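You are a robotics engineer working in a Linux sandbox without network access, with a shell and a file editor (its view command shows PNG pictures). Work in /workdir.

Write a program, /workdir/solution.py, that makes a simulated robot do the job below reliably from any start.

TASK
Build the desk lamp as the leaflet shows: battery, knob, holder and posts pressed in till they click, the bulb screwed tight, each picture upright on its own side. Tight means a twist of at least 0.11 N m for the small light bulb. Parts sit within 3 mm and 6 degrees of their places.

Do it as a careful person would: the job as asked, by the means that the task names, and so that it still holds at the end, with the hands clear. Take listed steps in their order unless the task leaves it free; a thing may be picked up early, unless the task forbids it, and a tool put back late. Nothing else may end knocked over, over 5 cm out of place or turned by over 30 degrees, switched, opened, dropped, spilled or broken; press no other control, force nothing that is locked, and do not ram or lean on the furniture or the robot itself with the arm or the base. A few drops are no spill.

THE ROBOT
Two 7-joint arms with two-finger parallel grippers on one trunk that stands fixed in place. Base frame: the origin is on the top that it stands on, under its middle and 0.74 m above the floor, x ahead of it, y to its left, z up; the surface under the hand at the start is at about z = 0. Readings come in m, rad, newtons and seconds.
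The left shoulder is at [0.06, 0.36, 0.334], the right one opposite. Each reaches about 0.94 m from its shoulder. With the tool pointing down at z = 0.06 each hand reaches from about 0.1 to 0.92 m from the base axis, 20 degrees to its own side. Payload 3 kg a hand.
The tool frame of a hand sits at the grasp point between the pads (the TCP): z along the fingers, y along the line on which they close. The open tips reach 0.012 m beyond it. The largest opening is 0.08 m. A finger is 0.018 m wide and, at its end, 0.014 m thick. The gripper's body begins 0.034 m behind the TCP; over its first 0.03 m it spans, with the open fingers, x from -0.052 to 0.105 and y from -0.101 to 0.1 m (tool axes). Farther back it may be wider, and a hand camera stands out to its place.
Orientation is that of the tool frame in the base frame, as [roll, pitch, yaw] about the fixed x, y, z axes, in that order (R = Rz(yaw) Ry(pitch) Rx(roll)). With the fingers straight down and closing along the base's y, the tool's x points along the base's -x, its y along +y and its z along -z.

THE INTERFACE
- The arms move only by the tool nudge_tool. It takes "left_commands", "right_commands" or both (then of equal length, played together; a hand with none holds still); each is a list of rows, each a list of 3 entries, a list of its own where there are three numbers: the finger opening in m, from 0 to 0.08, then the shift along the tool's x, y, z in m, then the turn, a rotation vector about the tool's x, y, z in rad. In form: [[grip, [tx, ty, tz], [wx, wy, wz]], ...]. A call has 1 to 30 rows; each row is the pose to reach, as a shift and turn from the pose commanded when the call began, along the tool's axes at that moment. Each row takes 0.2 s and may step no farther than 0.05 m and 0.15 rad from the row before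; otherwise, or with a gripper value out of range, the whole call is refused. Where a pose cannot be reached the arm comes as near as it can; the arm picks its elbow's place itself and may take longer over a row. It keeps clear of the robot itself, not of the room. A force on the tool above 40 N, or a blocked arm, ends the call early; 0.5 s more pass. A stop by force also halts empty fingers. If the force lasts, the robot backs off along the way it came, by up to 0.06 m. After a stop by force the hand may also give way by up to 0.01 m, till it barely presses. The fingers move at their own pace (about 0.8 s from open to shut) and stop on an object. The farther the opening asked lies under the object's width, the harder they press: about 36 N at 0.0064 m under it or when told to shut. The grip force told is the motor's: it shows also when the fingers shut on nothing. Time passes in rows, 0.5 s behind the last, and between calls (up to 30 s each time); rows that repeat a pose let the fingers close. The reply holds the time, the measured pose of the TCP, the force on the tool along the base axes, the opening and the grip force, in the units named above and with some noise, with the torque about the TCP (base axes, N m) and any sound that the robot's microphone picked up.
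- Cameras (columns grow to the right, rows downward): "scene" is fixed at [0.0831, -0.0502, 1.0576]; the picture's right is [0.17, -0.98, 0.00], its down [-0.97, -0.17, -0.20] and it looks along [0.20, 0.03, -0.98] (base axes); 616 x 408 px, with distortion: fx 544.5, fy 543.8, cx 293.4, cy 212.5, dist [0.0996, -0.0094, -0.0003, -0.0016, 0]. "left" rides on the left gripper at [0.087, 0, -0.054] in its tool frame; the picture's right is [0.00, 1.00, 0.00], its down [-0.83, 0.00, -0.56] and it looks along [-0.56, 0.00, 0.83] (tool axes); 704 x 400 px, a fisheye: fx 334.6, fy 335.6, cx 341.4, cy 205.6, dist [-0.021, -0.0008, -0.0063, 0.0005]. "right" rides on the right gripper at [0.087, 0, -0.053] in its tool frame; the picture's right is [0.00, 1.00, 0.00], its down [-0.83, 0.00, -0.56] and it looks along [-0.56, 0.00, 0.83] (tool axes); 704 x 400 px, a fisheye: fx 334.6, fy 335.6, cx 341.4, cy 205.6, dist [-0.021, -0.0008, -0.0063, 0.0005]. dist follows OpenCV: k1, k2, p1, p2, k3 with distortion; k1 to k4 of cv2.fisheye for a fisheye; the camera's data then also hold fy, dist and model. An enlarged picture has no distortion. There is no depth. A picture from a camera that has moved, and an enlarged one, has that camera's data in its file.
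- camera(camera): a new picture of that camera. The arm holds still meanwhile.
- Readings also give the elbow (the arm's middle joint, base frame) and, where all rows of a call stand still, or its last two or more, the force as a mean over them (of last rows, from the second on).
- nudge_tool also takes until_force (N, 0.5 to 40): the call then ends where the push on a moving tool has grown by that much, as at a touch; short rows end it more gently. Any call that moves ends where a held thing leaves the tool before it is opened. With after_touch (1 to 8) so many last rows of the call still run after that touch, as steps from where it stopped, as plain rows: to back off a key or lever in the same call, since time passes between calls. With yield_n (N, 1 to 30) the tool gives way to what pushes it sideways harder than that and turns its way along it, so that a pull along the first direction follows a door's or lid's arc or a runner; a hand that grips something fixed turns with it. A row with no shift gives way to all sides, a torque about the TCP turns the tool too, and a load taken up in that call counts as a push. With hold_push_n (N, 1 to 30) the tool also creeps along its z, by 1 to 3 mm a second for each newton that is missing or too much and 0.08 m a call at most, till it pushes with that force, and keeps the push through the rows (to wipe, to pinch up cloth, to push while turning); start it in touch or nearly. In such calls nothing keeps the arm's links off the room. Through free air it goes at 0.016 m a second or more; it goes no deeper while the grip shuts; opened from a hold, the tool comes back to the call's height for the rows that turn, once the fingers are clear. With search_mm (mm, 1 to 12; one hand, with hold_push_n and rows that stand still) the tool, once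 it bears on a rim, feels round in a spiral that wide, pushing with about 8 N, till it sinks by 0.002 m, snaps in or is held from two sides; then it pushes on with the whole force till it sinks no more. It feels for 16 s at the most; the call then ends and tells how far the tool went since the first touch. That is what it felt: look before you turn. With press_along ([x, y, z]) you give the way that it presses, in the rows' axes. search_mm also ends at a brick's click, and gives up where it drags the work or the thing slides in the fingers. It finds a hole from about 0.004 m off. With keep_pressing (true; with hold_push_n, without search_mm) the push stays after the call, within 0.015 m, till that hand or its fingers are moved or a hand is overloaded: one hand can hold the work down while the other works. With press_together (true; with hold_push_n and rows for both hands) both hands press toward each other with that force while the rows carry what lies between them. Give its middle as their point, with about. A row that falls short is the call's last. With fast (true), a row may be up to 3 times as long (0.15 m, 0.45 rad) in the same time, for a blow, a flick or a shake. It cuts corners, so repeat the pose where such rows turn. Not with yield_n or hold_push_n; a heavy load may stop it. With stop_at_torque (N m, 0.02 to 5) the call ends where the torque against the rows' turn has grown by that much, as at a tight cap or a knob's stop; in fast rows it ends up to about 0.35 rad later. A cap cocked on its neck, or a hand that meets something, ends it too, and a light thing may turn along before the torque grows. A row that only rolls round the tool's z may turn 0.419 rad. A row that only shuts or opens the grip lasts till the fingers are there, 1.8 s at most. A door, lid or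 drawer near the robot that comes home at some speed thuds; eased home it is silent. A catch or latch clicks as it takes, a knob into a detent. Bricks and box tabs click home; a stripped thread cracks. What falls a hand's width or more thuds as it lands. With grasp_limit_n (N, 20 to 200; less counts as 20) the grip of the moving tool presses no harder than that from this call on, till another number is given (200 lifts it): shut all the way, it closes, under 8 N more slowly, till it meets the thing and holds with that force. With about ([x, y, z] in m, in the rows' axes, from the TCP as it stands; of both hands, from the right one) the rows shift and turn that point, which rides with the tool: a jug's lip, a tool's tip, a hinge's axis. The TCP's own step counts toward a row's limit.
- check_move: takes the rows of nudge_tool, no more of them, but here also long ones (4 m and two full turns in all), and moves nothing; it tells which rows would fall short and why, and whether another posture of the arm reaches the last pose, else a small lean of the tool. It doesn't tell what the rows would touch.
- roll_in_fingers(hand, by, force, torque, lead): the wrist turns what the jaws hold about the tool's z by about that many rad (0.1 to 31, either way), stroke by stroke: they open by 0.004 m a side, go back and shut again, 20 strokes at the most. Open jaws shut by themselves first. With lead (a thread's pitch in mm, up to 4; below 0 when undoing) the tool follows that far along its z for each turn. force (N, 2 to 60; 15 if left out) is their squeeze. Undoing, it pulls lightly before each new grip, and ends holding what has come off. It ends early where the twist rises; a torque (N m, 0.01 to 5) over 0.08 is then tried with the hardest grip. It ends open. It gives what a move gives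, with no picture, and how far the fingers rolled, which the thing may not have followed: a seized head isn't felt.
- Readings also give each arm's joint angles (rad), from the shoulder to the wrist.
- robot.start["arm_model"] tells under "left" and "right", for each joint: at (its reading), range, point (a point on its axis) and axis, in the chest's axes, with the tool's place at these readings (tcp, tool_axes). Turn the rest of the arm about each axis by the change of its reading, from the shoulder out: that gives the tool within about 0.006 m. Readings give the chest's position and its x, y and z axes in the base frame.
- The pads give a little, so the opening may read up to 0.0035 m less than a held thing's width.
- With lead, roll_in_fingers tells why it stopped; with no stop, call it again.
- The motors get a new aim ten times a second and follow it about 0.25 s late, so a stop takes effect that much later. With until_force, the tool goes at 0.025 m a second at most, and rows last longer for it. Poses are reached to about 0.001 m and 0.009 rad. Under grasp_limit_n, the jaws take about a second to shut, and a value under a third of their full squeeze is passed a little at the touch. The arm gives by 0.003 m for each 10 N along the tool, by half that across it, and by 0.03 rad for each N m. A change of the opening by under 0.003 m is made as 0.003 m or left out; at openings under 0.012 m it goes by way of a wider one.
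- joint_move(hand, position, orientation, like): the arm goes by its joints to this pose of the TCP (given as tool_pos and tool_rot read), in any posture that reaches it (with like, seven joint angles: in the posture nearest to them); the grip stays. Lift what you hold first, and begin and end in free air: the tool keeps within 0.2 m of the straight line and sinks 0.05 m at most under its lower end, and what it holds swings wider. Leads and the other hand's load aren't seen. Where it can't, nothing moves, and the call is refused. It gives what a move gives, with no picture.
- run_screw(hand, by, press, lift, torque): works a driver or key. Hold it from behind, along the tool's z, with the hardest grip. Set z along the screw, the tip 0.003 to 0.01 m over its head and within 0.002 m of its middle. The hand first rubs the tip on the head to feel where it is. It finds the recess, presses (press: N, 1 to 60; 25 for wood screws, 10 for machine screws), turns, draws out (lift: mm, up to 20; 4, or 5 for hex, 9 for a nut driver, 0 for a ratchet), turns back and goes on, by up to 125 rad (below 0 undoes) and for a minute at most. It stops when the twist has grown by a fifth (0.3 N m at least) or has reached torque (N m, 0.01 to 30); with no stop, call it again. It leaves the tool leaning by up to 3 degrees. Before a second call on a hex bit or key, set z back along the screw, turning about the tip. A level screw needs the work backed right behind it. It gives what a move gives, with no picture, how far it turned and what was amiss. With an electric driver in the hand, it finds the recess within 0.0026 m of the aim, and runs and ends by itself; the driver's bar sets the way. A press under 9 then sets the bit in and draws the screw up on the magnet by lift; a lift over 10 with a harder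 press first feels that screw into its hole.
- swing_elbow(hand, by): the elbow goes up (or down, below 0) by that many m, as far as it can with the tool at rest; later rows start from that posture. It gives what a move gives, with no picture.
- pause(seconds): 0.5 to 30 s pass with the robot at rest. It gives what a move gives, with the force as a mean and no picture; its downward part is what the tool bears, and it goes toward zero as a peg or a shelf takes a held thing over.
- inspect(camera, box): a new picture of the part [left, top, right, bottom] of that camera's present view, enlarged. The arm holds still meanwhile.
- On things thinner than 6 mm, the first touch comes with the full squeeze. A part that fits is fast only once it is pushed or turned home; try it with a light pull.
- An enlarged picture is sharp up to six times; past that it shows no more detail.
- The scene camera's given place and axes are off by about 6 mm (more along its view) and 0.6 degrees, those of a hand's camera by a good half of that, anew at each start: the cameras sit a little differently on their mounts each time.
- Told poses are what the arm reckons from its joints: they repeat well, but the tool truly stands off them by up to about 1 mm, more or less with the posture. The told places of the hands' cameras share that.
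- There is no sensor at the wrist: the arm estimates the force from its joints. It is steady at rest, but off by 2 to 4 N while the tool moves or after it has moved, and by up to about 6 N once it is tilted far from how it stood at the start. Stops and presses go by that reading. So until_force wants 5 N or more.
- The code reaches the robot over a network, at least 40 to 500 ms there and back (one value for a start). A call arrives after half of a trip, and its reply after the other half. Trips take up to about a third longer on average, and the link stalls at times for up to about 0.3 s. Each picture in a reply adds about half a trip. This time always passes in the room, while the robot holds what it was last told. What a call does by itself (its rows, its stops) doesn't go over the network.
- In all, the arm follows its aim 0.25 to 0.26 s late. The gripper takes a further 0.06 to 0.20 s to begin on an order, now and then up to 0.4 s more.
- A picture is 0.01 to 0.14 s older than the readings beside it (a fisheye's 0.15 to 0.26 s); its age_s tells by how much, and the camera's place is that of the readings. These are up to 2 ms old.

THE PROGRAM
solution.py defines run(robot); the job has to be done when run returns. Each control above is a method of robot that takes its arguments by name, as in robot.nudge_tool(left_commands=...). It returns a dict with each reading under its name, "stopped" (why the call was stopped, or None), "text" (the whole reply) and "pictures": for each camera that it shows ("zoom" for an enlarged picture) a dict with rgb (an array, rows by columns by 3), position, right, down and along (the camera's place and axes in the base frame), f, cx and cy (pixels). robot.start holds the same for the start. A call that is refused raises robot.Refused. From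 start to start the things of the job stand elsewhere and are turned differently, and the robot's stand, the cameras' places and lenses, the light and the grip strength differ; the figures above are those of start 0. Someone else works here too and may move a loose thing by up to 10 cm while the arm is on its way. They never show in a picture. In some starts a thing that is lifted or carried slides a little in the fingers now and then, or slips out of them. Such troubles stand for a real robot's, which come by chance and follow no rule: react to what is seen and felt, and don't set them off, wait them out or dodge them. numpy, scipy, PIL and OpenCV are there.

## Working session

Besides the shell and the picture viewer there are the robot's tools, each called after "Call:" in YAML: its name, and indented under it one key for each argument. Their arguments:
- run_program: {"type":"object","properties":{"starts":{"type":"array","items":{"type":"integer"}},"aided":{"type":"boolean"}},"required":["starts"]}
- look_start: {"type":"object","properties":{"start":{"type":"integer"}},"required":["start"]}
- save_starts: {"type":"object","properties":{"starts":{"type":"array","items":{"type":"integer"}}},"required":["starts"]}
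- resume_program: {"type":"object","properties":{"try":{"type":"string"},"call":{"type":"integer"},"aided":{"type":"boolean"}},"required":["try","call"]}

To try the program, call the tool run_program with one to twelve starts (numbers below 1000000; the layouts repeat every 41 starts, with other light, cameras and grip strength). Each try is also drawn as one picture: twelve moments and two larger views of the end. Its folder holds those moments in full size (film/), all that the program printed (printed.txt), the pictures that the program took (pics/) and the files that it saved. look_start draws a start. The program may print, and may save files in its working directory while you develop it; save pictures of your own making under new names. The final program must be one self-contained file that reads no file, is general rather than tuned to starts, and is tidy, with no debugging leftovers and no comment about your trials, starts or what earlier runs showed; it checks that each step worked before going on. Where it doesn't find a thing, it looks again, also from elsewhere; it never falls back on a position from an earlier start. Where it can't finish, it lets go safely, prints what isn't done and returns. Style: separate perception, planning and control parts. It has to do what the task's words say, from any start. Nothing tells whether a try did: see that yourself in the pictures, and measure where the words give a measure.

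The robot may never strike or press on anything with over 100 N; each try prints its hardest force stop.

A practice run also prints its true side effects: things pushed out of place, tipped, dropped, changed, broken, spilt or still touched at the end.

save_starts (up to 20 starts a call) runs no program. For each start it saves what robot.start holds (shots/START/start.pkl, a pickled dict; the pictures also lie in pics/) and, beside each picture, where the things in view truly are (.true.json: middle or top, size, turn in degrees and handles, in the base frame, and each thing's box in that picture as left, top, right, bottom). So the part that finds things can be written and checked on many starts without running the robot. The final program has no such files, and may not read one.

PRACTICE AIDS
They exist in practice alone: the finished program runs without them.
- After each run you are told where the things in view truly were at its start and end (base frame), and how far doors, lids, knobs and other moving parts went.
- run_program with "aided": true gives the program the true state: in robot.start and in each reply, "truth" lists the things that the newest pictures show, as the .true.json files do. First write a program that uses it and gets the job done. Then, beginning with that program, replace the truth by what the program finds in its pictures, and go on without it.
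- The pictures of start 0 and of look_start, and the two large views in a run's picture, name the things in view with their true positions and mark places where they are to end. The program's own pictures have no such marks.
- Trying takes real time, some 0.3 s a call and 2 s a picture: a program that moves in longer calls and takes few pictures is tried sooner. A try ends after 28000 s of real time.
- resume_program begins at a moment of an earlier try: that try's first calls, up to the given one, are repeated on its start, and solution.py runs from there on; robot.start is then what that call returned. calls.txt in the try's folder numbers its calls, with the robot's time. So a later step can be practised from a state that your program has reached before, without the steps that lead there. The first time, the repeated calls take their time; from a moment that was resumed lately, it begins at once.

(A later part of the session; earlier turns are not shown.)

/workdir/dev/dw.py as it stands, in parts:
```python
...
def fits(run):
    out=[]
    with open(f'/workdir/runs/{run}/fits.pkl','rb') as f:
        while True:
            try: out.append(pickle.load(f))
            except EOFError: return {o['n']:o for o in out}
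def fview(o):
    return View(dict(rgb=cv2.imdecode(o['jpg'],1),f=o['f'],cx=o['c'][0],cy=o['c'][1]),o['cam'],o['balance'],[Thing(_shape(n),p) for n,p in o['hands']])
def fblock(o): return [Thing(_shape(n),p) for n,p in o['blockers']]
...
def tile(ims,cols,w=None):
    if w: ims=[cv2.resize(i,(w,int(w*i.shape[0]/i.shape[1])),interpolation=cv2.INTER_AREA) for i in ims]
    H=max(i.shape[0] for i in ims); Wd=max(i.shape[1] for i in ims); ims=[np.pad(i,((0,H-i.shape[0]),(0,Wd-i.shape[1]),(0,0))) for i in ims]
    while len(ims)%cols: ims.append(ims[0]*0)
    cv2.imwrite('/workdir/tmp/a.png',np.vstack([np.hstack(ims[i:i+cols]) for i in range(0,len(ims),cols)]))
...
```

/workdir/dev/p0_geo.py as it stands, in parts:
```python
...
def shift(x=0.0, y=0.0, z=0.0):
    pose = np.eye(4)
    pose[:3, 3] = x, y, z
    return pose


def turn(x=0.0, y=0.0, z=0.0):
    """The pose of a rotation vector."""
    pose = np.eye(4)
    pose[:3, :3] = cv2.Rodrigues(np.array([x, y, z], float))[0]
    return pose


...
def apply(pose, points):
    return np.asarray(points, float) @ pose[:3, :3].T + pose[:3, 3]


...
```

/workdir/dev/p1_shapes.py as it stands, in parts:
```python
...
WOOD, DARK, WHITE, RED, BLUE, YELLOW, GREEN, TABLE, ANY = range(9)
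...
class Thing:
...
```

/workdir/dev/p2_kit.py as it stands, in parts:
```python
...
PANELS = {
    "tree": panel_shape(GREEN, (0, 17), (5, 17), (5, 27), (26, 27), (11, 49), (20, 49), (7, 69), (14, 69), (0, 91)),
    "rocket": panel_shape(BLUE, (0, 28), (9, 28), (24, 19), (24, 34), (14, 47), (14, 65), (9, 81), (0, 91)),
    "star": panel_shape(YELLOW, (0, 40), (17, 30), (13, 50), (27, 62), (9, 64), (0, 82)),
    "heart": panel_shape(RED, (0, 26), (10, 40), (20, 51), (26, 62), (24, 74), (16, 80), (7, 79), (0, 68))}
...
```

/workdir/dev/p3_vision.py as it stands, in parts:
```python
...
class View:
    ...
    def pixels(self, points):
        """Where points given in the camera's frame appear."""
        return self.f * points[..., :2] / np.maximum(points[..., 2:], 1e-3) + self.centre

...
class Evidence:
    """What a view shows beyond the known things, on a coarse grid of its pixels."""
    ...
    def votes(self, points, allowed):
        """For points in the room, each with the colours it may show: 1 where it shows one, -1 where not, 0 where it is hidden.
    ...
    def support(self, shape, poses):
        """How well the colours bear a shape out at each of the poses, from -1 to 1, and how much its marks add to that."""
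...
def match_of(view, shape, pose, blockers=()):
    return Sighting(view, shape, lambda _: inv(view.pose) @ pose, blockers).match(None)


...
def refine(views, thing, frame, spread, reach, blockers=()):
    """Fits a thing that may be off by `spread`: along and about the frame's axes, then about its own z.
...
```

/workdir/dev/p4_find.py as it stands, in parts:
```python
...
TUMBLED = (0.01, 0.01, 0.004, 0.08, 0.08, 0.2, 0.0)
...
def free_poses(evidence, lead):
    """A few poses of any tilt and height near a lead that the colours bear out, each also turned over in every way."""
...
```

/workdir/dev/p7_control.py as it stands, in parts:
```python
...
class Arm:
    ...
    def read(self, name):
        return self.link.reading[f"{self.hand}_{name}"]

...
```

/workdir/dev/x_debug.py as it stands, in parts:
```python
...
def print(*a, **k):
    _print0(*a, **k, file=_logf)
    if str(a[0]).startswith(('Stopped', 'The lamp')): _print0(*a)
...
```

```bash
cd /workdir/dev; export OMP_NUM_THREADS=1; cat p4_find.py; python3 dw.py 039_start24 "[99,101,102,103,104,109]" 3 480
```

```text
# ======================================================================================
# Perception: finding things
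# ======================================================================================

# By how much a thing may be off what is believed: along x, y, z, about x, y, z, and about its own axis.
RESTING = (0.01, 0.01, 0.7 * MM, 0.008, 0.008, 0.2, 0.0)
NEARLY = (0.004, 0.004, 0.8 * MM, 0.008, 0.008, 0.05, 0.0)
TUMBLED = (0.01, 0.01, 0.004, 0.08, 0.08, 0.2, 0.0)
SEATED = (0.001, 0.001, 0.003, 0.03, 0.03, 0.03, 0.0)
LODGED = (0.003, 0.003, 0.003, 0.06, 0.06, 0.06, 0.0)
IN_HAND = (0.002, 0.4 * MM, 0.002, 0.012, 0.05, 0.02, 0.0)
IN_OTHER_HAND = (0.002, 0.001, 0.002, 0.015, 0.05, 0.02, 0.0)
TABLE_MIDDLE, TABLE_STEPS, TABLE_PITCH = np.array([0.3, 0.0, 0.012]), 140, 0.005


@dataclass
class Find:
    score: float
    thing: Thing


def respin(view, thing, frame, spread, blockers=()):
    """Fits the turn of a round thing, which may have rolled, about its own axis; returns its pose and how well it matches."""
    angles = np.radians(np.arange(-40, 50, 8))
    merit = [match_of(view, thing.shape, thing.pose @ turn(z=angle), blockers) - 0.05 * abs(angle) for angle in angles]
    pose = thing.pose @ turn(z=angles[np.argmax(merit)])
    return refine([view], Thing(thing.shape, pose), frame, (*spread[:6], 0.1), 1.5 * MM, blockers)


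def settle(view, thing, spread, reach, blockers=()):
    """Fits a resting thing to a view."""
    frame = shift(*thing.middle)
    pose, match = refine([view], thing, frame, spread, reach, blockers)
    return respin(view, Thing(HOLDER, pose), frame, spread, blockers) if thing.shape is HOLDER else (pose, match)


def spot(view, shape, around, radius, blockers=()):
    """The likeliest pose of a shape that rests within `radius` of a place."""
    best = Find(0.0, None)
    for score, pose in search(view, shape, STANCES[shape.kind], around, radius, blockers)[:3]:
        if score > max(0.3, best.score):
            pose, match = settle(view, Thing(shape, pose), RESTING, 0.002 + 0.05 * shape.radius, blockers)
            best = max(best, Find(score * (0.5 + 0.5 * match), Thing(shape, pose)), key=lambda find: find.score)
    return best


def patches(view, shape, colour, blockers):
    """Places on the table that show about as much of a colour as the shape would."""
    mask = (view.flattened(TABLE_MIDDLE, TABLE_STEPS, TABLE_PITCH, blockers) == colour).astype(np.float32)
    size = int(min(1.2 * shape.radius, 0.09) / TABLE_PITCH) + 1
    share = cv2.blur(mask, (size, size)) - cv2.blur(mask, (3 * size, 3 * size))
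    for _ in range(10):
        _, most, _, at = cv2.minMaxLoc(share)
        if most < 0.12:
            return
        cv2.circle(share, at, int(shape.radius / TABLE_PITCH) + 1, 0, -1)
        place = TABLE_MIDDLE[:2] + (np.array(at) - TABLE_STEPS) * TABLE_PITCH
        if 0 < place[0] < 0.78 and abs(place[1]) < 0.66:
            yield place


def find_things(views, shapes, known):
    """Looks for the named shapes all over the table; `known` things are ruled out. Returns those found."""
    finds = [(name, spot(view, shape, place, 0.01 + min(shape.radius, 0.12), known))
             for name, shape in shapes.items() for view in views for place in patches(view, shape, shape.main_colour, known)]
    found = {}
    for name, find in sorted(finds, key=lambda pair: -pair[1].score):
        if find.score > 0.5 and name not in found and not any(overlap(find.thing, other) for other in found.values()):
            found[name] = find.thing
    return found


def overlap(a, b):
    def covers(thing, point):
        return (np.abs(apply(inv(thing.pose), point) - thing.shape.middle) < thing.shape.high - thing.shape.middle + 0.004).all()
    return covers(a, b.middle) or covers(b, a.middle)


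def outside_leaflet(points, known):
    """For each set of points how far, up to a little, it stays clear of the leaflet on its easel."""
    boxes = [(thing.pose, thing.shape.bulk[0]) for thing in known if thing.shape is LEAFLET]
    return room_to_boxes(np.concatenate([points, 0 * points[..., :1]], -1), boxes)


def telling_colour(shape):
    """As a row of flags: the colour by which a shape is best told from others."""
    return np.arange(ANY)[None] == (shape.pieces[1].colour if shape in PANELS.values() else shape.main_colour)


def glimpses(views, shape, known):
    """Places at any height where several views agree on a shape's colour, which no known thing accounts for."""
    points = np.random.default_rng(0).uniform((0, -0.55, 0), (0.75, 0.9, 0.13), (600000, 1, 3))
    allowed = np.vstack([telling_colour(shape), np.isin(range(ANY), list(shape.colours))])
    telling, own = np.array([Evidence(view, known).votes(points, allowed) for view in views]).transpose(2, 0, 1)
    merit = (telling == 1).sum(0) - 2 * ((telling < 0) & (own < 1)).sum(0)
    agreed = (merit > 0) & (outside_leaflet(points, known) > 0.01)
    points, weights, places = points[agreed, 0][:3000], 4.0 ** merit[agreed][:3000], []
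    near = np.linalg.norm(points[:, None] - points, axis=2) < 0.025
    while len(places) < 3 and (near @ weights).max(initial=0) > 40:
        cluster = near[np.argmax(near @ weights)]
        places.append(np.average(points[cluster], 0, weights[cluster]))
        weights = weights * (np.linalg.norm(points - places[-1], axis=1) > shape.radius + 0.02)
    return [Thing(shape, shift(*place - shape.middle)) for place in places]


def leads(views, shape, known):
    """Rough poses at which a lost part may be lying, the likeliest first."""
    finds = [search(view, shape, TUMBLES[shape], place, 0.01 + shape.radius, known)[0]
             for view in views for colour in shape.colours for place in patches(view, shape, colour, known)]
    things = []
    for score, pose in sorted(finds, key=lambda find: -find[0]):
        if score > 0.3 and not any(overlap(Thing(shape, pose), other) for other in things):
            things.append(Thing(shape, pose))
    return things


def clues(views, shape, known, guesses):
    """Where to look closer for a lost part, the most promising first: where its outline and its colour agree."""
    def near(thing, others):
        return any(np.linalg.norm((thing.middle - other.middle)[:2]) < 0.04 for other in others)

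    lying, seen = leads(views, shape, known)[:3], glimpses(views, shape, known)[:2]
    things = [thing for thing in lying if near(thing, seen)] + seen[:1] + lying[:1] + guesses + lying[1:] + seen[1:]
    return [thing for k, thing in enumerate(things) if not near(thing, things[:k])]


def propped(thing, others, eye):
    """The pose of a thing that seems, from the eye, to lie on the table, if it really lies or leans on the others."""
    shape, middle = thing.shape, thing.middle
    points = apply(thing.pose, shape.low + (shape.high - shape.low) * np.mgrid[0:1:9j, 0:1:9j, 0:1:9j].reshape(3, -1).T)
    ground = np.zeros(len(points))
    for other, corners in [(other, corners) for other in others for corners in other.shape.bulk]:
        if (top := apply(other.pose, corners)[:, 2].max()) < 0.05:
            local = apply(inv(other.pose), points)
            over = ((local > corners.min(0)) & (local < corners.max(0)))[:, :2].all(1)
            ground[over] = np.maximum(ground[over], top)
    levers = np.c_[np.ones(len(points)), points[:, 1] - middle[1], middle[0] - points[:, 0]]
    lift, *tilt = linprog((1, 0, 0), -levers, np.maximum(points[:, 2], 0) - ground, bounds=[(0, 1), *[(-0.5, 0.5)] * 2]).x
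    return shift(*middle + (eye - middle) * lift / (eye - middle)[2]) @ turn(*tilt) @ shift(*-middle) @ thing.pose


def support(evidence, shape, poses):
    """How well the colours in several views bear a shape out at each of the poses; it can't reach into table or leaflet."""
    body, marks = np.mean([each.support(shape, poses) for each in evidence], axis=0)
    points = shape.probes[0][::3] @ poses[:, :3, :3].transpose(0, 2, 1) + poses[:, None, :3, 3]
    room = np.minimum(points[..., 2].min(1), outside_leaflet(points, evidence[0].known) + 0.003)
    return body + 0.5 * marks + np.minimum(room, 0) / 0.02


def climb(evidence, shape, poses, spreads, survivors):
    """Shakes poses of a shape's middle toward more support, dropping the worst; returns them and their support."""
    rng, centred = np.random.default_rng(0), shift(*-shape.middle)
    scores = support(evidence, shape, poses @ centred)
    for spread in spreads:
        tries = poses.copy()
        tries[:, :3, :3] = Rotation.from_rotvec(rng.normal(0, spread, (len(poses), 3))).as_matrix() @ poses[:, :3, :3]
        tries[:, :3, 3] += rng.normal(0, 0.4 * spread * shape.radius, (len(poses), 3))
        new = support(evidence, shape, tries @ centred)
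        poses[new > scores], scores = tries[new > scores], np.maximum(new, scores)
        keep = np.sort(np.argsort(-scores)[:max(int(0.8 * len(poses)), survivors)])
        poses, scores = poses[keep], scores[keep]
    return poses, scores


def free_poses(evidence, lead):
    """A few poses of any tilt and height near a lead that the colours bear out, each also turned over in every way."""
    shape, rng = lead.shape, np.random.default_rng(0)
    places = lead.middle * (1, 1, 0) + rng.uniform((-1, -1, 0), 1, (60000, 3)) * (shape.radius + 0.03) * (1, 1, 1.7)
    votes = sum(each.votes(places[:, None], telling_colour(shape))[:, 0] for each in evidence)
    poses = np.tile(np.eye(4), (2400, 1, 1))
    poses[:, :3, :3], poses[:, :3, 3] = Rotation.random(2400, rng).as_matrix(), places[np.argsort(-votes)[:120]].repeat(20, 0)
    poses, scores = climb(evidence, shape, poses, np.geomspace(0.4, 0.02, 80), 60)
    best, *rest = poses[np.argsort(-scores)]
    other = next((pose for pose in rest if abs(best[:3, 2] @ pose[:3, 2]) < 0.9), rest[0])
    flips = [np.eye(4), *[turn(*math.pi * axis) for axis in np.eye(3)]]
    poses = np.array([pose @ flip for pose in (best, other) for flip in flips])
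    if shape in PANELS.values():
        tries, scores = climb(evidence, shape, poses.repeat(20, 0), np.geomspace(0.3, 0.02, 80), 160)
        poses = tries[scores.reshape(8, 20).argmax(1) + 20 * np.arange(8)]
    return poses @ shift(*-shape.middle)


def spun(views, thing, known):
    """The pose of a long or round thing turned about its own axis to suit the edges; a round one's x is set level."""
    if thing.shape not in (KNOB, HOLDER, BULB, POST):
        return thing.pose
    level = thing.pose @ turn(z=math.atan2(-thing.pose[2, 0], thing.pose[2, 1]))
    poses = [level @ turn(z=angle) for angle in np.arange(0, 1.5, 0.26)] if thing.shape in (POST, HOLDER) else [level]
    return max(poses, key=lambda pose: sum(match_of(view, thing.shape, pose, known) for view in views))


def bedded(thing):
    """A thing as measured, but set right on the table if it all but rests there, and never reaching into it."""
    pose, shape = thing.pose, thing.shape
    up = max((rest[2, :3] for rest in TUMBLES[shape]), key=lambda up: up @ pose[2, :3])
    tilt = np.cross(pose[:3, :3] @ up, (0, 0, 1))
    if np.linalg.norm(tilt) * shape.radius < 2 * MM:
        pose = shift(*thing.middle) @ turn(*tilt) @ shift(*-thing.middle) @ pose
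    lowest = apply(pose, shape.points)[:, 2].min()
    return Thing(shape, shift(z=-lowest if lowest < 2 * MM else 0.0) @ pose)


def study(views, lead, known):
    """How a lost part lies, leans or stands near a lead, going by close views of which the first is from above."""
    shape, evidence, finds = lead.shape, [Evidence(view, known) for view in views], []
    flat = [pose for _, pose in search(views[0], shape, TUMBLES[shape], lead.middle, 0.035, known)[:6]]
    raised = [propped(Thing(shape, pose), known, views[0].pose[:3, 3]) for pose in flat]
    loose = [lead.pose] + [pose for pose, low in zip(raised, flat) if gap(pose, low)[0] > MM]
    loose += [spun(views, Thing(shape, pose), known) for pose in free_poses(evidence, lead)]
    for poses, spread, trust in ((flat, RESTING, 1.0), (loose, TUMBLED, 0.93)):
        for pose in poses:
            for reach in (0.005, 0.002):
                pose, _ = refine(views, Thing(shape, pose), shift(*apply(pose, shape.middle)), spread, reach, known)
            match = np.mean([match_of(view, shape, pose, known) for view in views])
            on_head = shape is POST and pose[2, 2] < -0.6
            score = support(evidence, shape, pose[None])[0] * (0.3 + 0.7 * match) * trust * (0.6 if on_head else 1)
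            finds.append(Find(float(score), Thing(shape, pose)))
    best = max(finds, key=lambda find: find.score)
    return Find(best.score, bedded(best.thing))


def find_leaflet(views):
    """The leaflet, known by its white lower edge with table in front of it; None if the views don't show that."""
    steps = np.stack(np.meshgrid(np.linspace(-0.2, 0.2, 21), (0.004, 0.01), 0), -1).reshape(-1, 3)

    def merit(pose):
        sheet = apply(pose, steps)
        shares = []
        for points, colour in ((sheet, WHITE), (sheet * (1, 1, 0) - 0.03 * pose[:3, 1] * (1, 1, 0), TABLE)):
            pixels = [view.pixels(apply(inv(view.pose), points)) for view in views]
            shares.append(np.any([view.shows(at) & (view.colours_at(at) == colour) for view, at in zip(views, pixels)], axis=0).mean())
        return shares[0] * (0.2 + 0.8 * shares[1])

    poses = [pose for view in views for around in ((0.48, 0.06), (0.62, 0.06))
             for _, pose in search(view, LEAFLET_FOOT, STANCES[LEAFLET_FOOT], around, 0.2)[:2]]
    fits = [refine(views, Thing(LEAFLET, pose), pose @ turn(x=-math.pi / 3), RESTING, 0.012) for pose in sorted(poses, key=merit)[-4:]]
    pose, _ = max(fits, key=lambda fit: merit(fit[0]) + fit[1])
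    return Thing(LEAFLET, pose) if merit(pose) > 0.4 else None


def right_edge(views):
    """The y up to which the table is seen to go on the right."""
    table = np.any([view.flattened(TABLE_MIDDLE * (1, 1, 0), TABLE_STEPS, TABLE_PITCH) == TABLE for view in views], axis=0)
    first = np.argmax(table[:, TABLE_STEPS - 25:TABLE_STEPS + 25].mean(1) > 0.5)
    return TABLE_MIDDLE[1] + (first - TABLE_STEPS) * TABLE_PITCH


def panels_in(rack, views):
    """In which slot each panel stands, going by the pictures' colours; None if the views don't tell."""
    poses, names = [rack.pose @ shift(*np.array(place) * MM) for place in RACK_PLACES], list(PANELS)
    face = np.stack(np.meshgrid(np.linspace(-25, 25, 11), 0, np.linspace(28, 85, 11)), -1).reshape(-1, 3) * MM
    votes = np.zeros((len(poses), len(names)))
    for view in views:
        for k, pose in enumerate(poses):
            pixels = view.pixels(apply(inv(view.pose) @ pose, face))
            facing = abs(unit(apply(inv(pose), view.pose[:3, 3]))[1])
            seen = view.colours_at(pixels)[view.shows(pixels)]
            votes[k] += [facing * (seen == PANELS[name].pieces[1].colour).sum() for name in names]
    slots, which = linear_sum_assignment(votes, maximize=True)
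    if (votes[slots, which] < 3).sum() > 1:
        return None
    return {names[k]: Thing(PANELS[names[k]], poses[slot]) for slot, k in zip(slots, which)}


def calibrate(views, base):
    """From views of the base by one hand: the correction to its camera's mount, and the base's pose."""
    fits = [(view, *refine([view], base, base.pose, (0.01, 0.01, 0.01, 0.03, 0.03, 0.03, 0), 0.01)) for view in views]
    seen = [(view.pose, inv(view.pose) @ pose) for view, pose, match in fits if match > 0.5]
    if len(seen) < 3:
        return None
    level = flat_pose(*base.pose[:2, 3], yaw_of(base.pose))
    noise = np.array([0.2, 0.2, 0.3, 1.5, 1.5, 0.7]) * MM
    doubt = np.array([3, 3, 5, 7, 7, 7, 20, 20, 0.4, 1.5, 1.5, 100]) * MM

    def misses(x):
        back, mount = inv(level @ step_pose(x[6:])), step_pose(x[:6])
        return np.concatenate([step_of(back @ camera @ mount @ pose) / noise for camera, pose in seen] + [x / doubt])

    fit = least_squares(misses, np.zeros(12), x_scale=MM, loss="soft_l1", f_scale=2.0)
    if np.sqrt(np.mean(fit.fun ** 2)) > 2.5:
        return None
    return step_pose(fit.x[:6]), level @ step_pose(fit.x[6:])


def marks_shown(view, thing, blockers=()):
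    """From -1 to 1, how well a view bears out the marks on a thing; 0 where they can't be seen."""
    return Evidence(view, blockers).support(thing.shape, thing.pose[None])[1][0]


def in_fingers(view, held, tool, spread=IN_HAND):
    """Fits a held thing, which may have slid or swung between the pads; returns its pose and how well it matches."""
    shape, local = held.shape, inv(tool) @ held.pose
    step = 1.2 * MM / np.linalg.norm(apply(local, shape.points), axis=1).max()
    swings = np.array([turn(y=k * step) for k in range(-int(0.25 / step), int(0.25 / step) + 1)])
    depths = np.arange(-0.006, min(0.012 - apply(local, shape.points)[:, 2].min(), 0.028), MM)
    slides = np.array([shift(x * MM, 0, z) for x in range(-6, 7) for z in depths])
    starts = list(likeliest(view, held, (tool @ slides[:, None] @ swings @ local).reshape(-1, 4, 4), 5))
    if shape is ROOF:
        spread, spins = (*spread[:6], 0.1), np.array([turn(z=angle) for angle in np.arange(-0.5, 0.5, step)])
        poses = tool @ np.array([shift(z=z) for z in depths[::2]])[:, None, None] @ swings[::2, None] @ local @ spins
        starts += list(likeliest(view, held, poses.reshape(-1, 4, 4), 3))
    best = refine([view], held, tool, spread, 0.002)
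    needed = best[1] + 0.03
    for pose in starts:
        for reach in (0.002, 0.001):
            pose, match = refine([view], Thing(shape, pose), tool, spread, reach)
        if match > needed:
            best, needed = (pose, match), match
    if shape is BATTERY:
        turned = Thing(shape, best[0] @ shift(x=-3.5 * MM) @ turn(z=math.pi))
        if marks_shown(view, Thing(shape, best[0])) < 0 and marks_shown(view, turned) > 0.4:
            return refine([view], turned, tool, spread, 0.002)
    return respin(view, Thing(shape, best[0]), tool, spread) if shape is HOLDER else best


def in_seat(view, thing, blockers, spread=SEATED):
    """Fits a thing that should be in its seat, but may stand proud or askew; returns its pose and how well it matches."""
    best = refine([view], thing, thing.pose, spread, 0.003, blockers)
    middle = thing.pose @ shift(*thing.shape.middle)
    starts = [(shift(z=height) @ thing.pose, spread) for height in (0.004, 0.008)]
    if best[1] < 0.5 and thing.shape.radius < 0.04:
        starts += [(shift(z=0.004) @ middle @ turn(*tilt) @ inv(middle) @ thing.pose, LODGED)
                   for tilt in ((0.3, 0), (-0.3, 0), (0, 0.2), (0, -0.2))]
    for pose, doubt in starts:
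        other = refine([view], Thing(thing.shape, pose), thing.pose, doubt, 0.003, blockers)
        best = other if other[1] > best[1] + 0.1 else best
    return best
```

View /workdir/tmp/a.png

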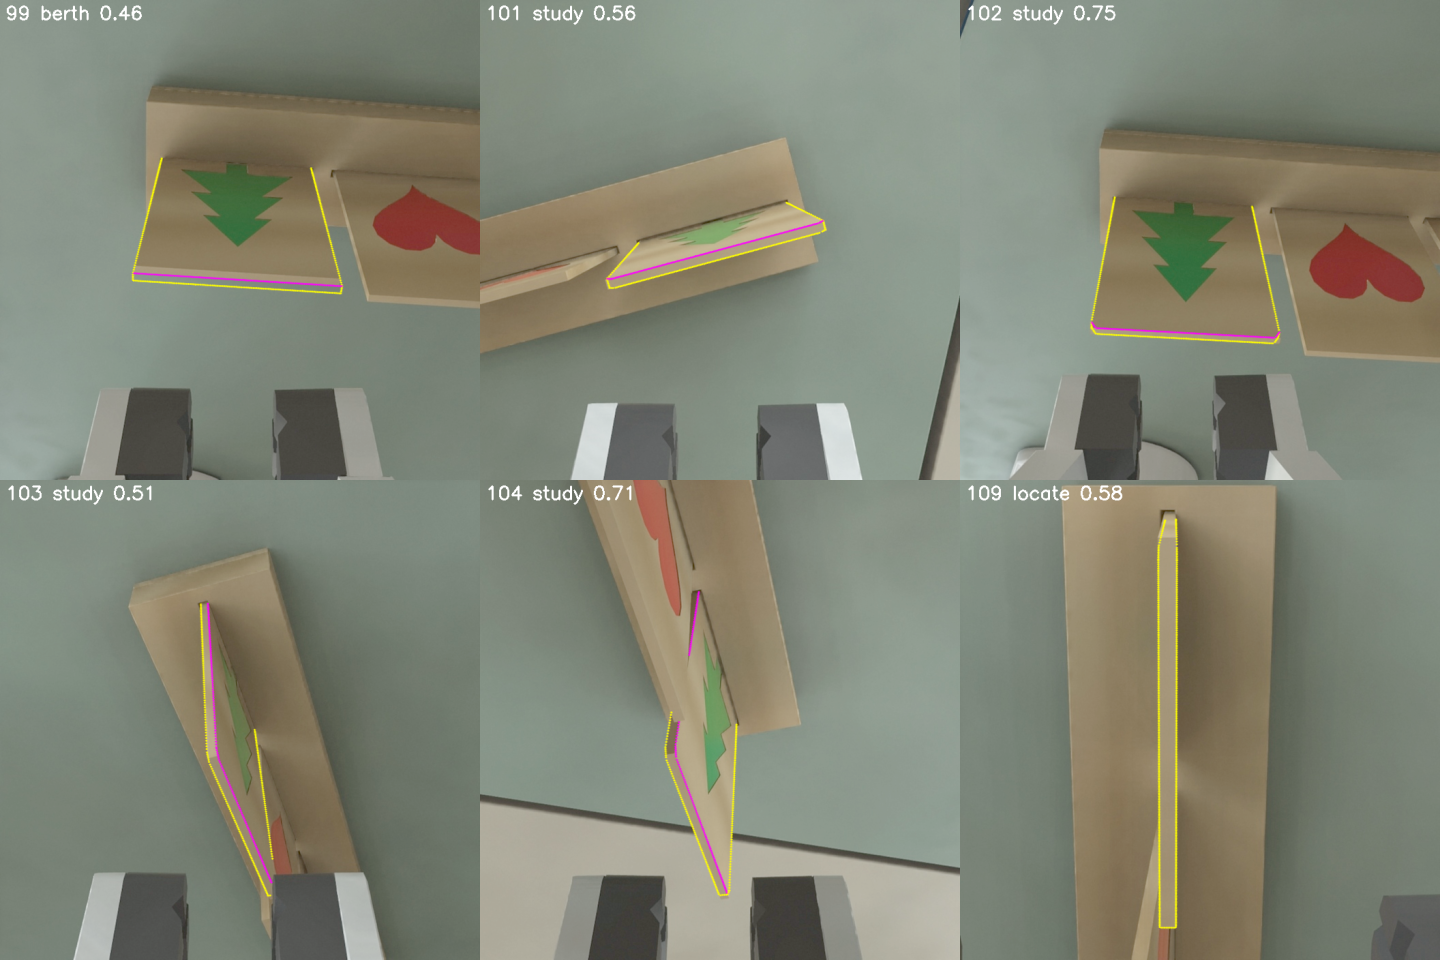

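```bash
cd /workdir/dev; export OMP_NUM_THREADS=1; grep -n "class Evidence" -A48 p3_vision.py; grep -n "def probes" -B2 -A28 p1_shapes.py; cat > /tmp/t.py <<'E'
import sys
sys.argv=['x']; exec(open('/workdir/dev/dw.py').read().split("if __name__")[0])
F=fits('039_start24')
for ns in ((101,102,103,104),(105,106,107,108)):
    views=[fview(F[n]) for n in ns]; o=F[ns[0]]; known=fblock(o); shape=PANELS['tree']; lead=Thing(shape,o['prior']); ev=[Evidence(v,known) for v in views]
    P=o['pose']; M=shift(*shape.middle)
    for name,p in (('found',P),('flipped',P@M@turn(x=math.pi)@inv(M))):
        print(name,np.mean([e.support(shape,p[None]) for e in ev],0).ravel(),support(ev,shape,p[None]),[round(match_of(v,shape,p,known),2) for v in views])
    for pose in free_poses(ev,lead):
        s0=support(ev,shape,pose[None])[0]; z0=pose[:3,2].copy()
        for reach in (0.005,0.002): pose,_=refine(views,Thing(shape,pose),shift(*apply(pose,shape.middle)),TUMBLED,reach,known)
        print('  z',z0,'%.2f'%s0,'->',pose[:3,2],apply(pose,shape.middle)*1e3,'%.2f'%support(ev,shape,pose[None])[0],'%.2f'%np.mean([match_of(v,shape,pose,known) for v in views]))
E
python3 /tmp/t.py
```

```text
91:class Evidence:
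92-    """What a view shows beyond the known things, on a coarse grid of its pixels."""
93-
94-    STEP = 4
95-
96-    def __init__(self, view, known):
97-        self.view, self.known, self.colours = view, known, view.colours[::self.STEP, ::self.STEP].ravel()
98-        brightness, red = view.blurred(1.5)[::self.STEP, ::self.STEP].sum(-1).ravel(), self.colours == RED
99-        self.colours = np.where(red & (brightness < 0.45 * np.percentile(np.r_[brightness[red], 0], 60)), DARK, self.colours)
100-        pixels = np.stack(np.meshgrid(*[np.arange(0, size, self.STEP) for size in view.size]), -1)
101-        self.columns, rays = pixels.shape[1], (pixels.reshape(-1, 2) - view.centre) / view.f
102-        far = apply(view.pose, np.c_[rays, np.ones(len(rays))])
103-        self.depth, self.expected = np.ones(len(rays)), np.full(len(rays), TABLE)
104-        for thing in [*known, *view.hands]:
105-            entries = thing.entries(view.pose[:3, 3], far)
106-            nearer = np.flatnonzero(entries.min(1) < self.depth)
107-            self.depth[nearer] = entries[nearer].min(1)
108-            self.expected[nearer] = np.array([solid.colour for solid in thing.shape.solids])[entries[nearer].argmin(1)]
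109-
110-    def votes(self, points, allowed):
111-        """For points in the room, each with the colours it may show: 1 where it shows one, -1 where not, 0 where it is hidden.
112-
113-        A colour that a known thing accounts for counts for less."""
114-        seen = apply(inv(self.view.pose), points)
115-        pixels = self.view.pixels(seen)
116-        x, y = np.moveaxis((np.clip(pixels, 0, self.view.size - self.STEP) / self.STEP).round().astype(int), -1, 0)
117-        at = y * self.columns + x
118-        colours = self.colours[at]
119-        votes = np.where(allowed[np.arange(len(allowed)), colours], np.where(colours == self.expected[at], 0.4, 1), -1)
120-        return votes * (self.view.shows(pixels) & (seen[..., 2] < self.depth[at] + 0.005))
121-
122-    def support(self, shape, poses):
123-        """How well the colours bear a shape out at each of the poses, from -1 to 1, and how much its marks add to that."""
124-        points, facing, allowed = shape.probes
125-        votes = self.votes(points @ poses[:, :3, :3].transpose(0, 2, 1) + poses[:, None, :3, 3], allowed)
126-        eyes = unit(np.einsum("ni,nij->nj", self.view.pose[:3, 3] - poses[:, :3, 3], poses[:, :3, :3]))
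127-        on_mark = facing.any(1)
128-        marks = (votes * (eyes @ facing.T > 0.2)).sum(1) / max(on_mark.sum() / max(len(np.unique(facing, axis=0)) - 1, 1), 1)
129-        body = votes[:, ~on_mark]
130-        return body.sum(1) / (0.7 * (body != 0).sum(1) + 0.3 * body.shape[1]), marks
131-
132-
133-@dataclass
134-class Outline:
135-    """Samples of a shape's visible edges: in the shape's frame, in the picture, and what lies inside them."""
136-    points: np.ndarray
137-    pixels: np.ndarray
138-    normals: np.ndarray
139-    edge: np.ndarray
92-
93-    @cached_property
94:    def probes(self):
95-        """Points spread through the solids and over the marks; for each, the way it faces and the colours it may show."""
96-        rng, rows = np.random.default_rng(0), []
97-        pieces = [piece for piece in self.pieces if piece.colour != ANY]
98-        sizes = np.array([np.linalg.norm(np.ptp(piece.points, axis=0)) for piece in pieces]) ** 1.5
99-        for piece, size in zip(pieces, sizes):
100-            count, centre = 8 + int(120 * size / sizes.sum()), piece.points.mean(0)
101-            first, second = piece.points[rng.integers(len(piece.points), size=(2, count))]
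102-            if isinstance(piece, Mark):
103-                points, facing, colours = centre + rng.uniform(0.2, 0.75, (count, 1)) * (first - centre), piece.normal, [piece.colour]
104-            else:
105-                points, facing, colours = first + rng.uniform(size=(count, 1)) * (second - first), np.zeros(3), list(self.colours)
106-            rows += [(point - 0.7 * MM * unit(point - centre), facing, np.isin(range(ANY), colours)) for point in points]
107-        return [np.array(column) for column in zip(*rows)]
108-
109-
110-@dataclass
111-class Thing:
112-    shape: Shape
113-    pose: np.ndarray
114-
115-    @property
116-    def middle(self):
117-        return apply(self.pose, self.shape.middle)
118-
119-    @property
120-    def corners(self):
121-        return apply(self.pose, self.shape.corners)
122-
found [0.65 0.39] [0.84] [0.56, 0.75, 0.51, 0.7]
flipped [0.36 0.25] [0.49] [0.64, 0.8, 0.56, 0.81]
  z [-0.05 -0.16 -0.99] 0.91 -> [-0.06 -0.03 -1.  ] [366.25 478.51  58.49] 0.84 0.63
  z [-0.02  0.02  1.  ] 0.61 -> [ 0.01 -0.02  1.  ] [365.34 475.32  78.96] 0.51 0.19
  z [0.15 0.16 0.98] 0.61 -> [0.13 0.11 0.99] [368.04 479.99  66.5 ] 0.52 0.23
  z [-0.03 -0.21 -0.98] 0.91 -> [-0.06 -0.03 -1.  ] [366.25 478.51  58.49] 0.84 0.63
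  z [ 0.1  -0.97 -0.21] 0.68 -> [ 0.1  -0.97 -0.21] [367.7  464.84  54.29] 0.59 0.17
  z [-0.37  0.91 -0.19] 0.42 -> [-0.36  0.91 -0.21] [366.75 472.65  58.77] 0.31 0.14
  z [0.06 0.14 0.99] 0.45 -> [0.06 0.11 0.99] [378.93 480.27  70.92] 0.39 0.13
  z [ 0.1  -0.98 -0.19] 0.69 -> [ 0.12 -0.98 -0.19] [365.63 463.39  54.03] 0.65 0.15
found [0.65 0.4 ] [0.85] [0.58, 0.74, 0.46, 0.6]
flipped [0.32 0.25] [0.45] [0.65, 0.8, 0.57, 0.72]
  z [-0.05 -0.15 -0.99] 0.86 -> [-0.06 -0.03 -1.  ] [366.36 478.38  58.79] 0.85 0.59
  z [ 0.03 -0.05  1.  ] 0.56 -> [0.04 0.02 1.  ] [366.56 478.44  67.05] 0.47 0.33
  z [0.06 0.02 1.  ] 0.58 -> [0.02 0.02 1.  ] [371.65 479.95  69.98] 0.48 0.19
  z [-0.07 -0.19 -0.98] 0.83 -> [-0.06 -0.03 -1.  ] [366.36 478.38  58.79] 0.83 0.59
  z [ 0.21 -0.94 -0.26] 0.68 -> [ 0.25 -0.94 -0.22] [367.98 459.07  48.12] 0.64 0.15
  z [-0.3   0.9   0.32] 0.37 -> [-0.35  0.89  0.29] [372.   464.65  48.59] 0.32 0.19
  z [-0.32  0.94  0.14] 0.37 -> [-0.35  0.93  0.12] [370.52 462.33  57.04] 0.29 0.20
  z [ 0.32 -0.92 -0.21] 0.66 -> [ 0.37 -0.92 -0.13] [371.57 463.85  48.41] 0.60 0.22
```

```bash
cd /workdir/dev; export OMP_NUM_THREADS=1; sed -n 1,90p p3_vision.py; sed -n 1,92p p1_shapes.py; cat > /tmp/t.py <<'E'
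import sys
sys.argv=['x']; exec(open('/workdir/dev/dw.py').read().split("if __name__")[0])
F=fits('039_start24'); ims=[]
pal=np.zeros((12,3),'u1')
for k,c in ((TABLE,(90,110,90)),(WOOD,(60,130,190)),(DARK,(0,0,0)),(WHITE,(255,255,255)),(RED,(0,0,255)),(GREEN,(0,255,0)),(BLUE,(255,0,0)),(YELLOW,(0,255,255))): pal[k]=c
for n in (101,102,104):
    v=fview(F[n]); o=F[n]; shape=PANELS['tree']; P=o['pose']; M=shift(*shape.middle)
    for p in (P,P@M@turn(x=math.pi)@inv(M)):
        im=pal[v.colours].copy(); pts,facing,allowed=shape.probes
        e=Evidence(v,fblock(o)); vo=e.votes(apply(p,pts)[None],allowed)[0]
        for px,f,w in zip(v.pixels(apply(inv(v.pose)@p,pts)),facing,vo): cv2.circle(im,tuple(px.round().astype(int).tolist()),3,(255,0,255) if f.any() else (255,255,0),-1 if w>0 else 1)
        ims.append(im)
tile(ims,3,480)
E
python3 /tmp/t.py
```

```text
# ======================================================================================
# Perception: pictures, their colours, and fitting shapes to them
# ======================================================================================

# Mean and spread of log(red / green), log(blue / green) and log brightness, each less the table's.
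TINTS = [(TABLE, (0.0, -0.01, -0.05), (0.035, 0.06, 0.4)), (TABLE, (0.05, -0.08, -0.4), (0.04, 0.06, 0.3)),
         (WHITE, (0.14, 0.07, 0.25), (0.045, 0.08, 0.4)), (WOOD, (0.33, -0.25, -0.05), (0.07, 0.09, 0.4)),
         (DARK, (0.14, 0.08, -1.0), (0.08, 0.15, 0.25)), (DARK, (0.3, -0.15, -1.6), (0.2, 0.3, 0.4)),
         (RED, (1.1, 0.0, -0.6), (0.3, 0.12, 0.5)), (BLUE, (-0.3, 0.6, -0.5), (0.2, 0.17, 0.5)),
         (GREEN, (-0.6, -0.68, -0.3), (0.2, 0.15, 0.5)), (YELLOW, (0.35, -1.3, -0.4), (0.12, 0.4, 0.6))]


def contrast(change):
    """The size of a change in red, green and blue; a change of hue counts for more than one of brightness."""
    return np.sqrt(change.mean(-1) ** 2 + 4 * change.var(-1))


class View:
    """An enlarged (distortion-free) picture with the pose of its camera: x right, y down, z ahead.

    `balance` is the table's tint in this camera; `hands` are the robot's own parts that may be in the way."""

    def __init__(self, picture, pose, balance=None, hands=()):
        self.rgb, self.pose, self.hands = picture["rgb"], pose, list(hands)
        self.f, self.centre = picture["f"], np.array([picture["cx"], picture["cy"]])
        self.size = np.array(self.rgb.shape[1::-1])
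        self._blurred = {}
        self.balance = self._table_tint() if balance is None else balance

    def blurred(self, sigma):
        if sigma not in self._blurred:
            self._blurred[sigma] = cv2.GaussianBlur(self.rgb.astype(np.float32), (0, 0), sigma)
        return self._blurred[sigma]

    def _tints(self):
        red, green, blue = np.log(self.blurred(1.5) + 4).transpose(2, 0, 1)
        return np.stack([red - green, blue - green, (red + green + blue) / 3])

    def _table_tint(self):
        tints = self._tints()[:, ::4, ::4].reshape(3, -1)
        return np.median(tints[:, tints[0] < np.percentile(tints[0], 55)], axis=1)

    @cached_property
    def colours(self):
        tints = self._tints()
        cost = [sum(((t - float(zero + m)) / s) ** 2 + 2 * math.log(s) for t, zero, m, s in zip(tints, self.balance, mean, spread))
                for _, mean, spread in TINTS]
        return np.array([colour for colour, _, _ in TINTS], np.uint8)[np.argmin(cost, axis=0)]

    def edge_maps(self, width):
        """For normals at 0, 45, 90 and 135 degrees: how clear an edge lies within about `width` px of each pixel."""
        image, maps = np.log(self.blurred(1.5) + 12), []
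        down, across = np.gradient(image, axis=(0, 1))
        for angle in np.arange(4) * math.pi / 4:
            slope = contrast(math.cos(angle) * across + math.sin(angle) * down)
            near = cv2.dilate(slope ** 2 / (slope ** 2 + 0.02 ** 2), np.ones((int(width) | 1,) * 2, np.uint8))
            maps.append(cv2.GaussianBlur(near, (0, 0), width / 2))
        return np.array(maps)

    def colours_at(self, pixels):
        x, y = np.moveaxis(np.clip(pixels.round().astype(int), 0, self.size - 1), -1, 0)
        return self.colours[y, x]

    def pixels(self, points):
        """Where points given in the camera's frame appear."""
        return self.f * points[..., :2] / np.maximum(points[..., 2:], 1e-3) + self.centre

    def shows(self, pixels, border=3):
        return ((pixels > border) & (pixels < self.size - 1 - border)).all(-1)

    def hidden(self, points, things):
        """Which of the points (room frame) lie behind one of the things or the hands."""
        return np.any([thing.hides(self.pose[:3, 3], points) for thing in [*things, *self.hands]], axis=0)

    def flattened(self, centre, count, pitch, things=()):
        """The colours on a level grid of 2 * count + 1 points a side, rows along y.

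        It holds ANY where tall things are in the way, and where low ones account for the colour."""
        steps = np.arange(-count, count + 1) * pitch
        points = centre + np.stack([*np.meshgrid(steps, steps), np.zeros((len(steps),) * 2)], -1).reshape(-1, 3)
        pixels = self.pixels(apply(inv(self.pose), points))
        colours, seen = self.colours_at(pixels), self.shows(pixels)
        for thing in [*things, *self.hands]:
            doubted = seen & ((colours == thing.shape.main_colour) | (thing.corners[:, 2].max() > 0.05))
            seen[doubted] = ~thing.hides(self.pose[:3, 3], points[doubted])
        return np.where(seen, colours, ANY).reshape(len(steps), -1)




# ======================================================================================
# Shapes: what things look like and how much room they take (drawn in mm)
# ======================================================================================

WOOD, DARK, WHITE, RED, BLUE, YELLOW, GREEN, TABLE, ANY = range(9)


def box(x, y, z):
    """Corners of a box; each argument is a range, or a width about zero."""
    spans = [(-a / 2, a / 2) if np.isscalar(a) else a for a in (x, y, z)]
    return np.array([(a, b, c) for a in spans[0] for b in spans[1] for c in spans[2]], float)


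def rounded(corners, radius):
    """Points of a box whose edges are rounded off."""
    ways = unit(np.array([way for way in itertools.product((-1.0, 0.0, 1.0), repeat=3) if any(way)]))
    return ((corners - radius * np.sign(corners - corners.mean(0)))[:, None] + radius * ways).reshape(-1, 3)


def ring(radius, z, x=0.0, y=0.0, sides=36):
    angle = np.arange(sides) * 2 * math.pi / sides
    return np.c_[x + radius * np.cos(angle), y + radius * np.sin(angle), np.full(sides, z)]


def square(width, z, x=0.0, y=0.0):
    return np.array([(-1, -1, 0), (1, -1, 0), (1, 1, 0), (-1, 1, 0)]) * width / 2 + (x, y, z)


def lathe(*profile, x=0.0, y=0.0):
    """Points of a round body from (radius, height) pairs."""
    return np.vstack([ring(radius, z, x, y) for radius, z in profile])


class Solid:
    """A convex piece of one colour. One that isn't `traced` only hides what lies behind it."""

    def __init__(self, points, colour=ANY, traced=True):
        self.points, self.colour, self.traced = np.asarray(points, float) * MM, colour, traced
        hull = ConvexHull(self.points)
        self.planes = np.unique(hull.equations.round(7), axis=0)
        normals = hull.equations[:, :3]
        self.edges = [(*self.points[np.delete(hull.simplices[i], k)], normals[i], normals[j])
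                      for i, near in enumerate(hull.neighbors) for k, j in enumerate(near)
                      if traced and j > i and normals[i] @ normals[j] < 1 - 1e-6]


class Mark:
    """A hole or a print on a face of a solid, given by its rim."""

    def __init__(self, rim, colour=DARK, traced=True):
        self.points, self.colour, self.traced = np.asarray(rim, float) * MM, colour, traced
        self.normal = unit(np.cross(self.points, np.roll(self.points, -1, 0)).sum(0))
        self.edges = [(a, b, self.normal, -self.normal)
                      for a, b in zip(self.points, np.roll(self.points, -1, 0)) if traced]


class Shape:
    """Solids and marks, with their edges tabled.

    `bulk` lists the boxes that others must keep out of; `kind` is the shape that this one is built on."""

    def __init__(self, *pieces, bulk=None, kind=None):
        self.pieces, self.kind = pieces, kind or self
        self.solids = [p for p in pieces if isinstance(p, Solid)]
        self.points = np.vstack([p.points for p in self.solids])
        self.main_colour, self.colours = pieces[0].colour, {p.colour for p in pieces} - {ANY}
        self.low, self.high = self.points.min(0), self.points.max(0)
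        self.middle = (self.low + self.high) / 2
        self.radius = float(np.linalg.norm(self.points - self.middle, axis=1).max())
        self.corners = box(*zip(self.low, self.high))
        self.bulk = [np.array(b) * MM for b in bulk] if bulk else [self.corners]
        self.planes = np.vstack([p.planes for p in self.solids])
        self.first_plane = np.cumsum([0] + [len(p.planes) for p in self.solids[:-1]])
        self.edges = np.array([e for p in pieces for e in p.edges]).reshape(-1, 4, 3)
        self.inside = np.array([p.points.mean(0) for p in pieces for _ in p.edges]).reshape(-1, 3)
        self.colour = np.array([p.colour for p in pieces for _ in p.edges], int)
        self.sharp = np.einsum("ij,ij->i", self.edges[:, 2], self.edges[:, 3]) < 0.5

    def entries(self, eye, points):
        """At what share of the way from the eye to each point (shape's frame) each solid is met; infinite if it isn't."""
        start = self.planes[:, :3] @ eye + self.planes[:, 3] + 0.08 * MM
        rate = (points - eye) @ self.planes[:, :3].T
        crossing = -start / np.where(np.abs(rate) < 1e-12, 1e-12, rate)
        enter = np.maximum.reduceat(np.where(rate < 0, crossing, 0), self.first_plane, axis=1)
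        leave = np.minimum.reduceat(np.where(rate < 0, 1, crossing), self.first_plane, axis=1)
        return np.where(enter < np.minimum(leave, 1), enter, np.inf)

    def hides(self, eye, points):
        return np.isfinite(self.entries(eye, points)).any(1)
```

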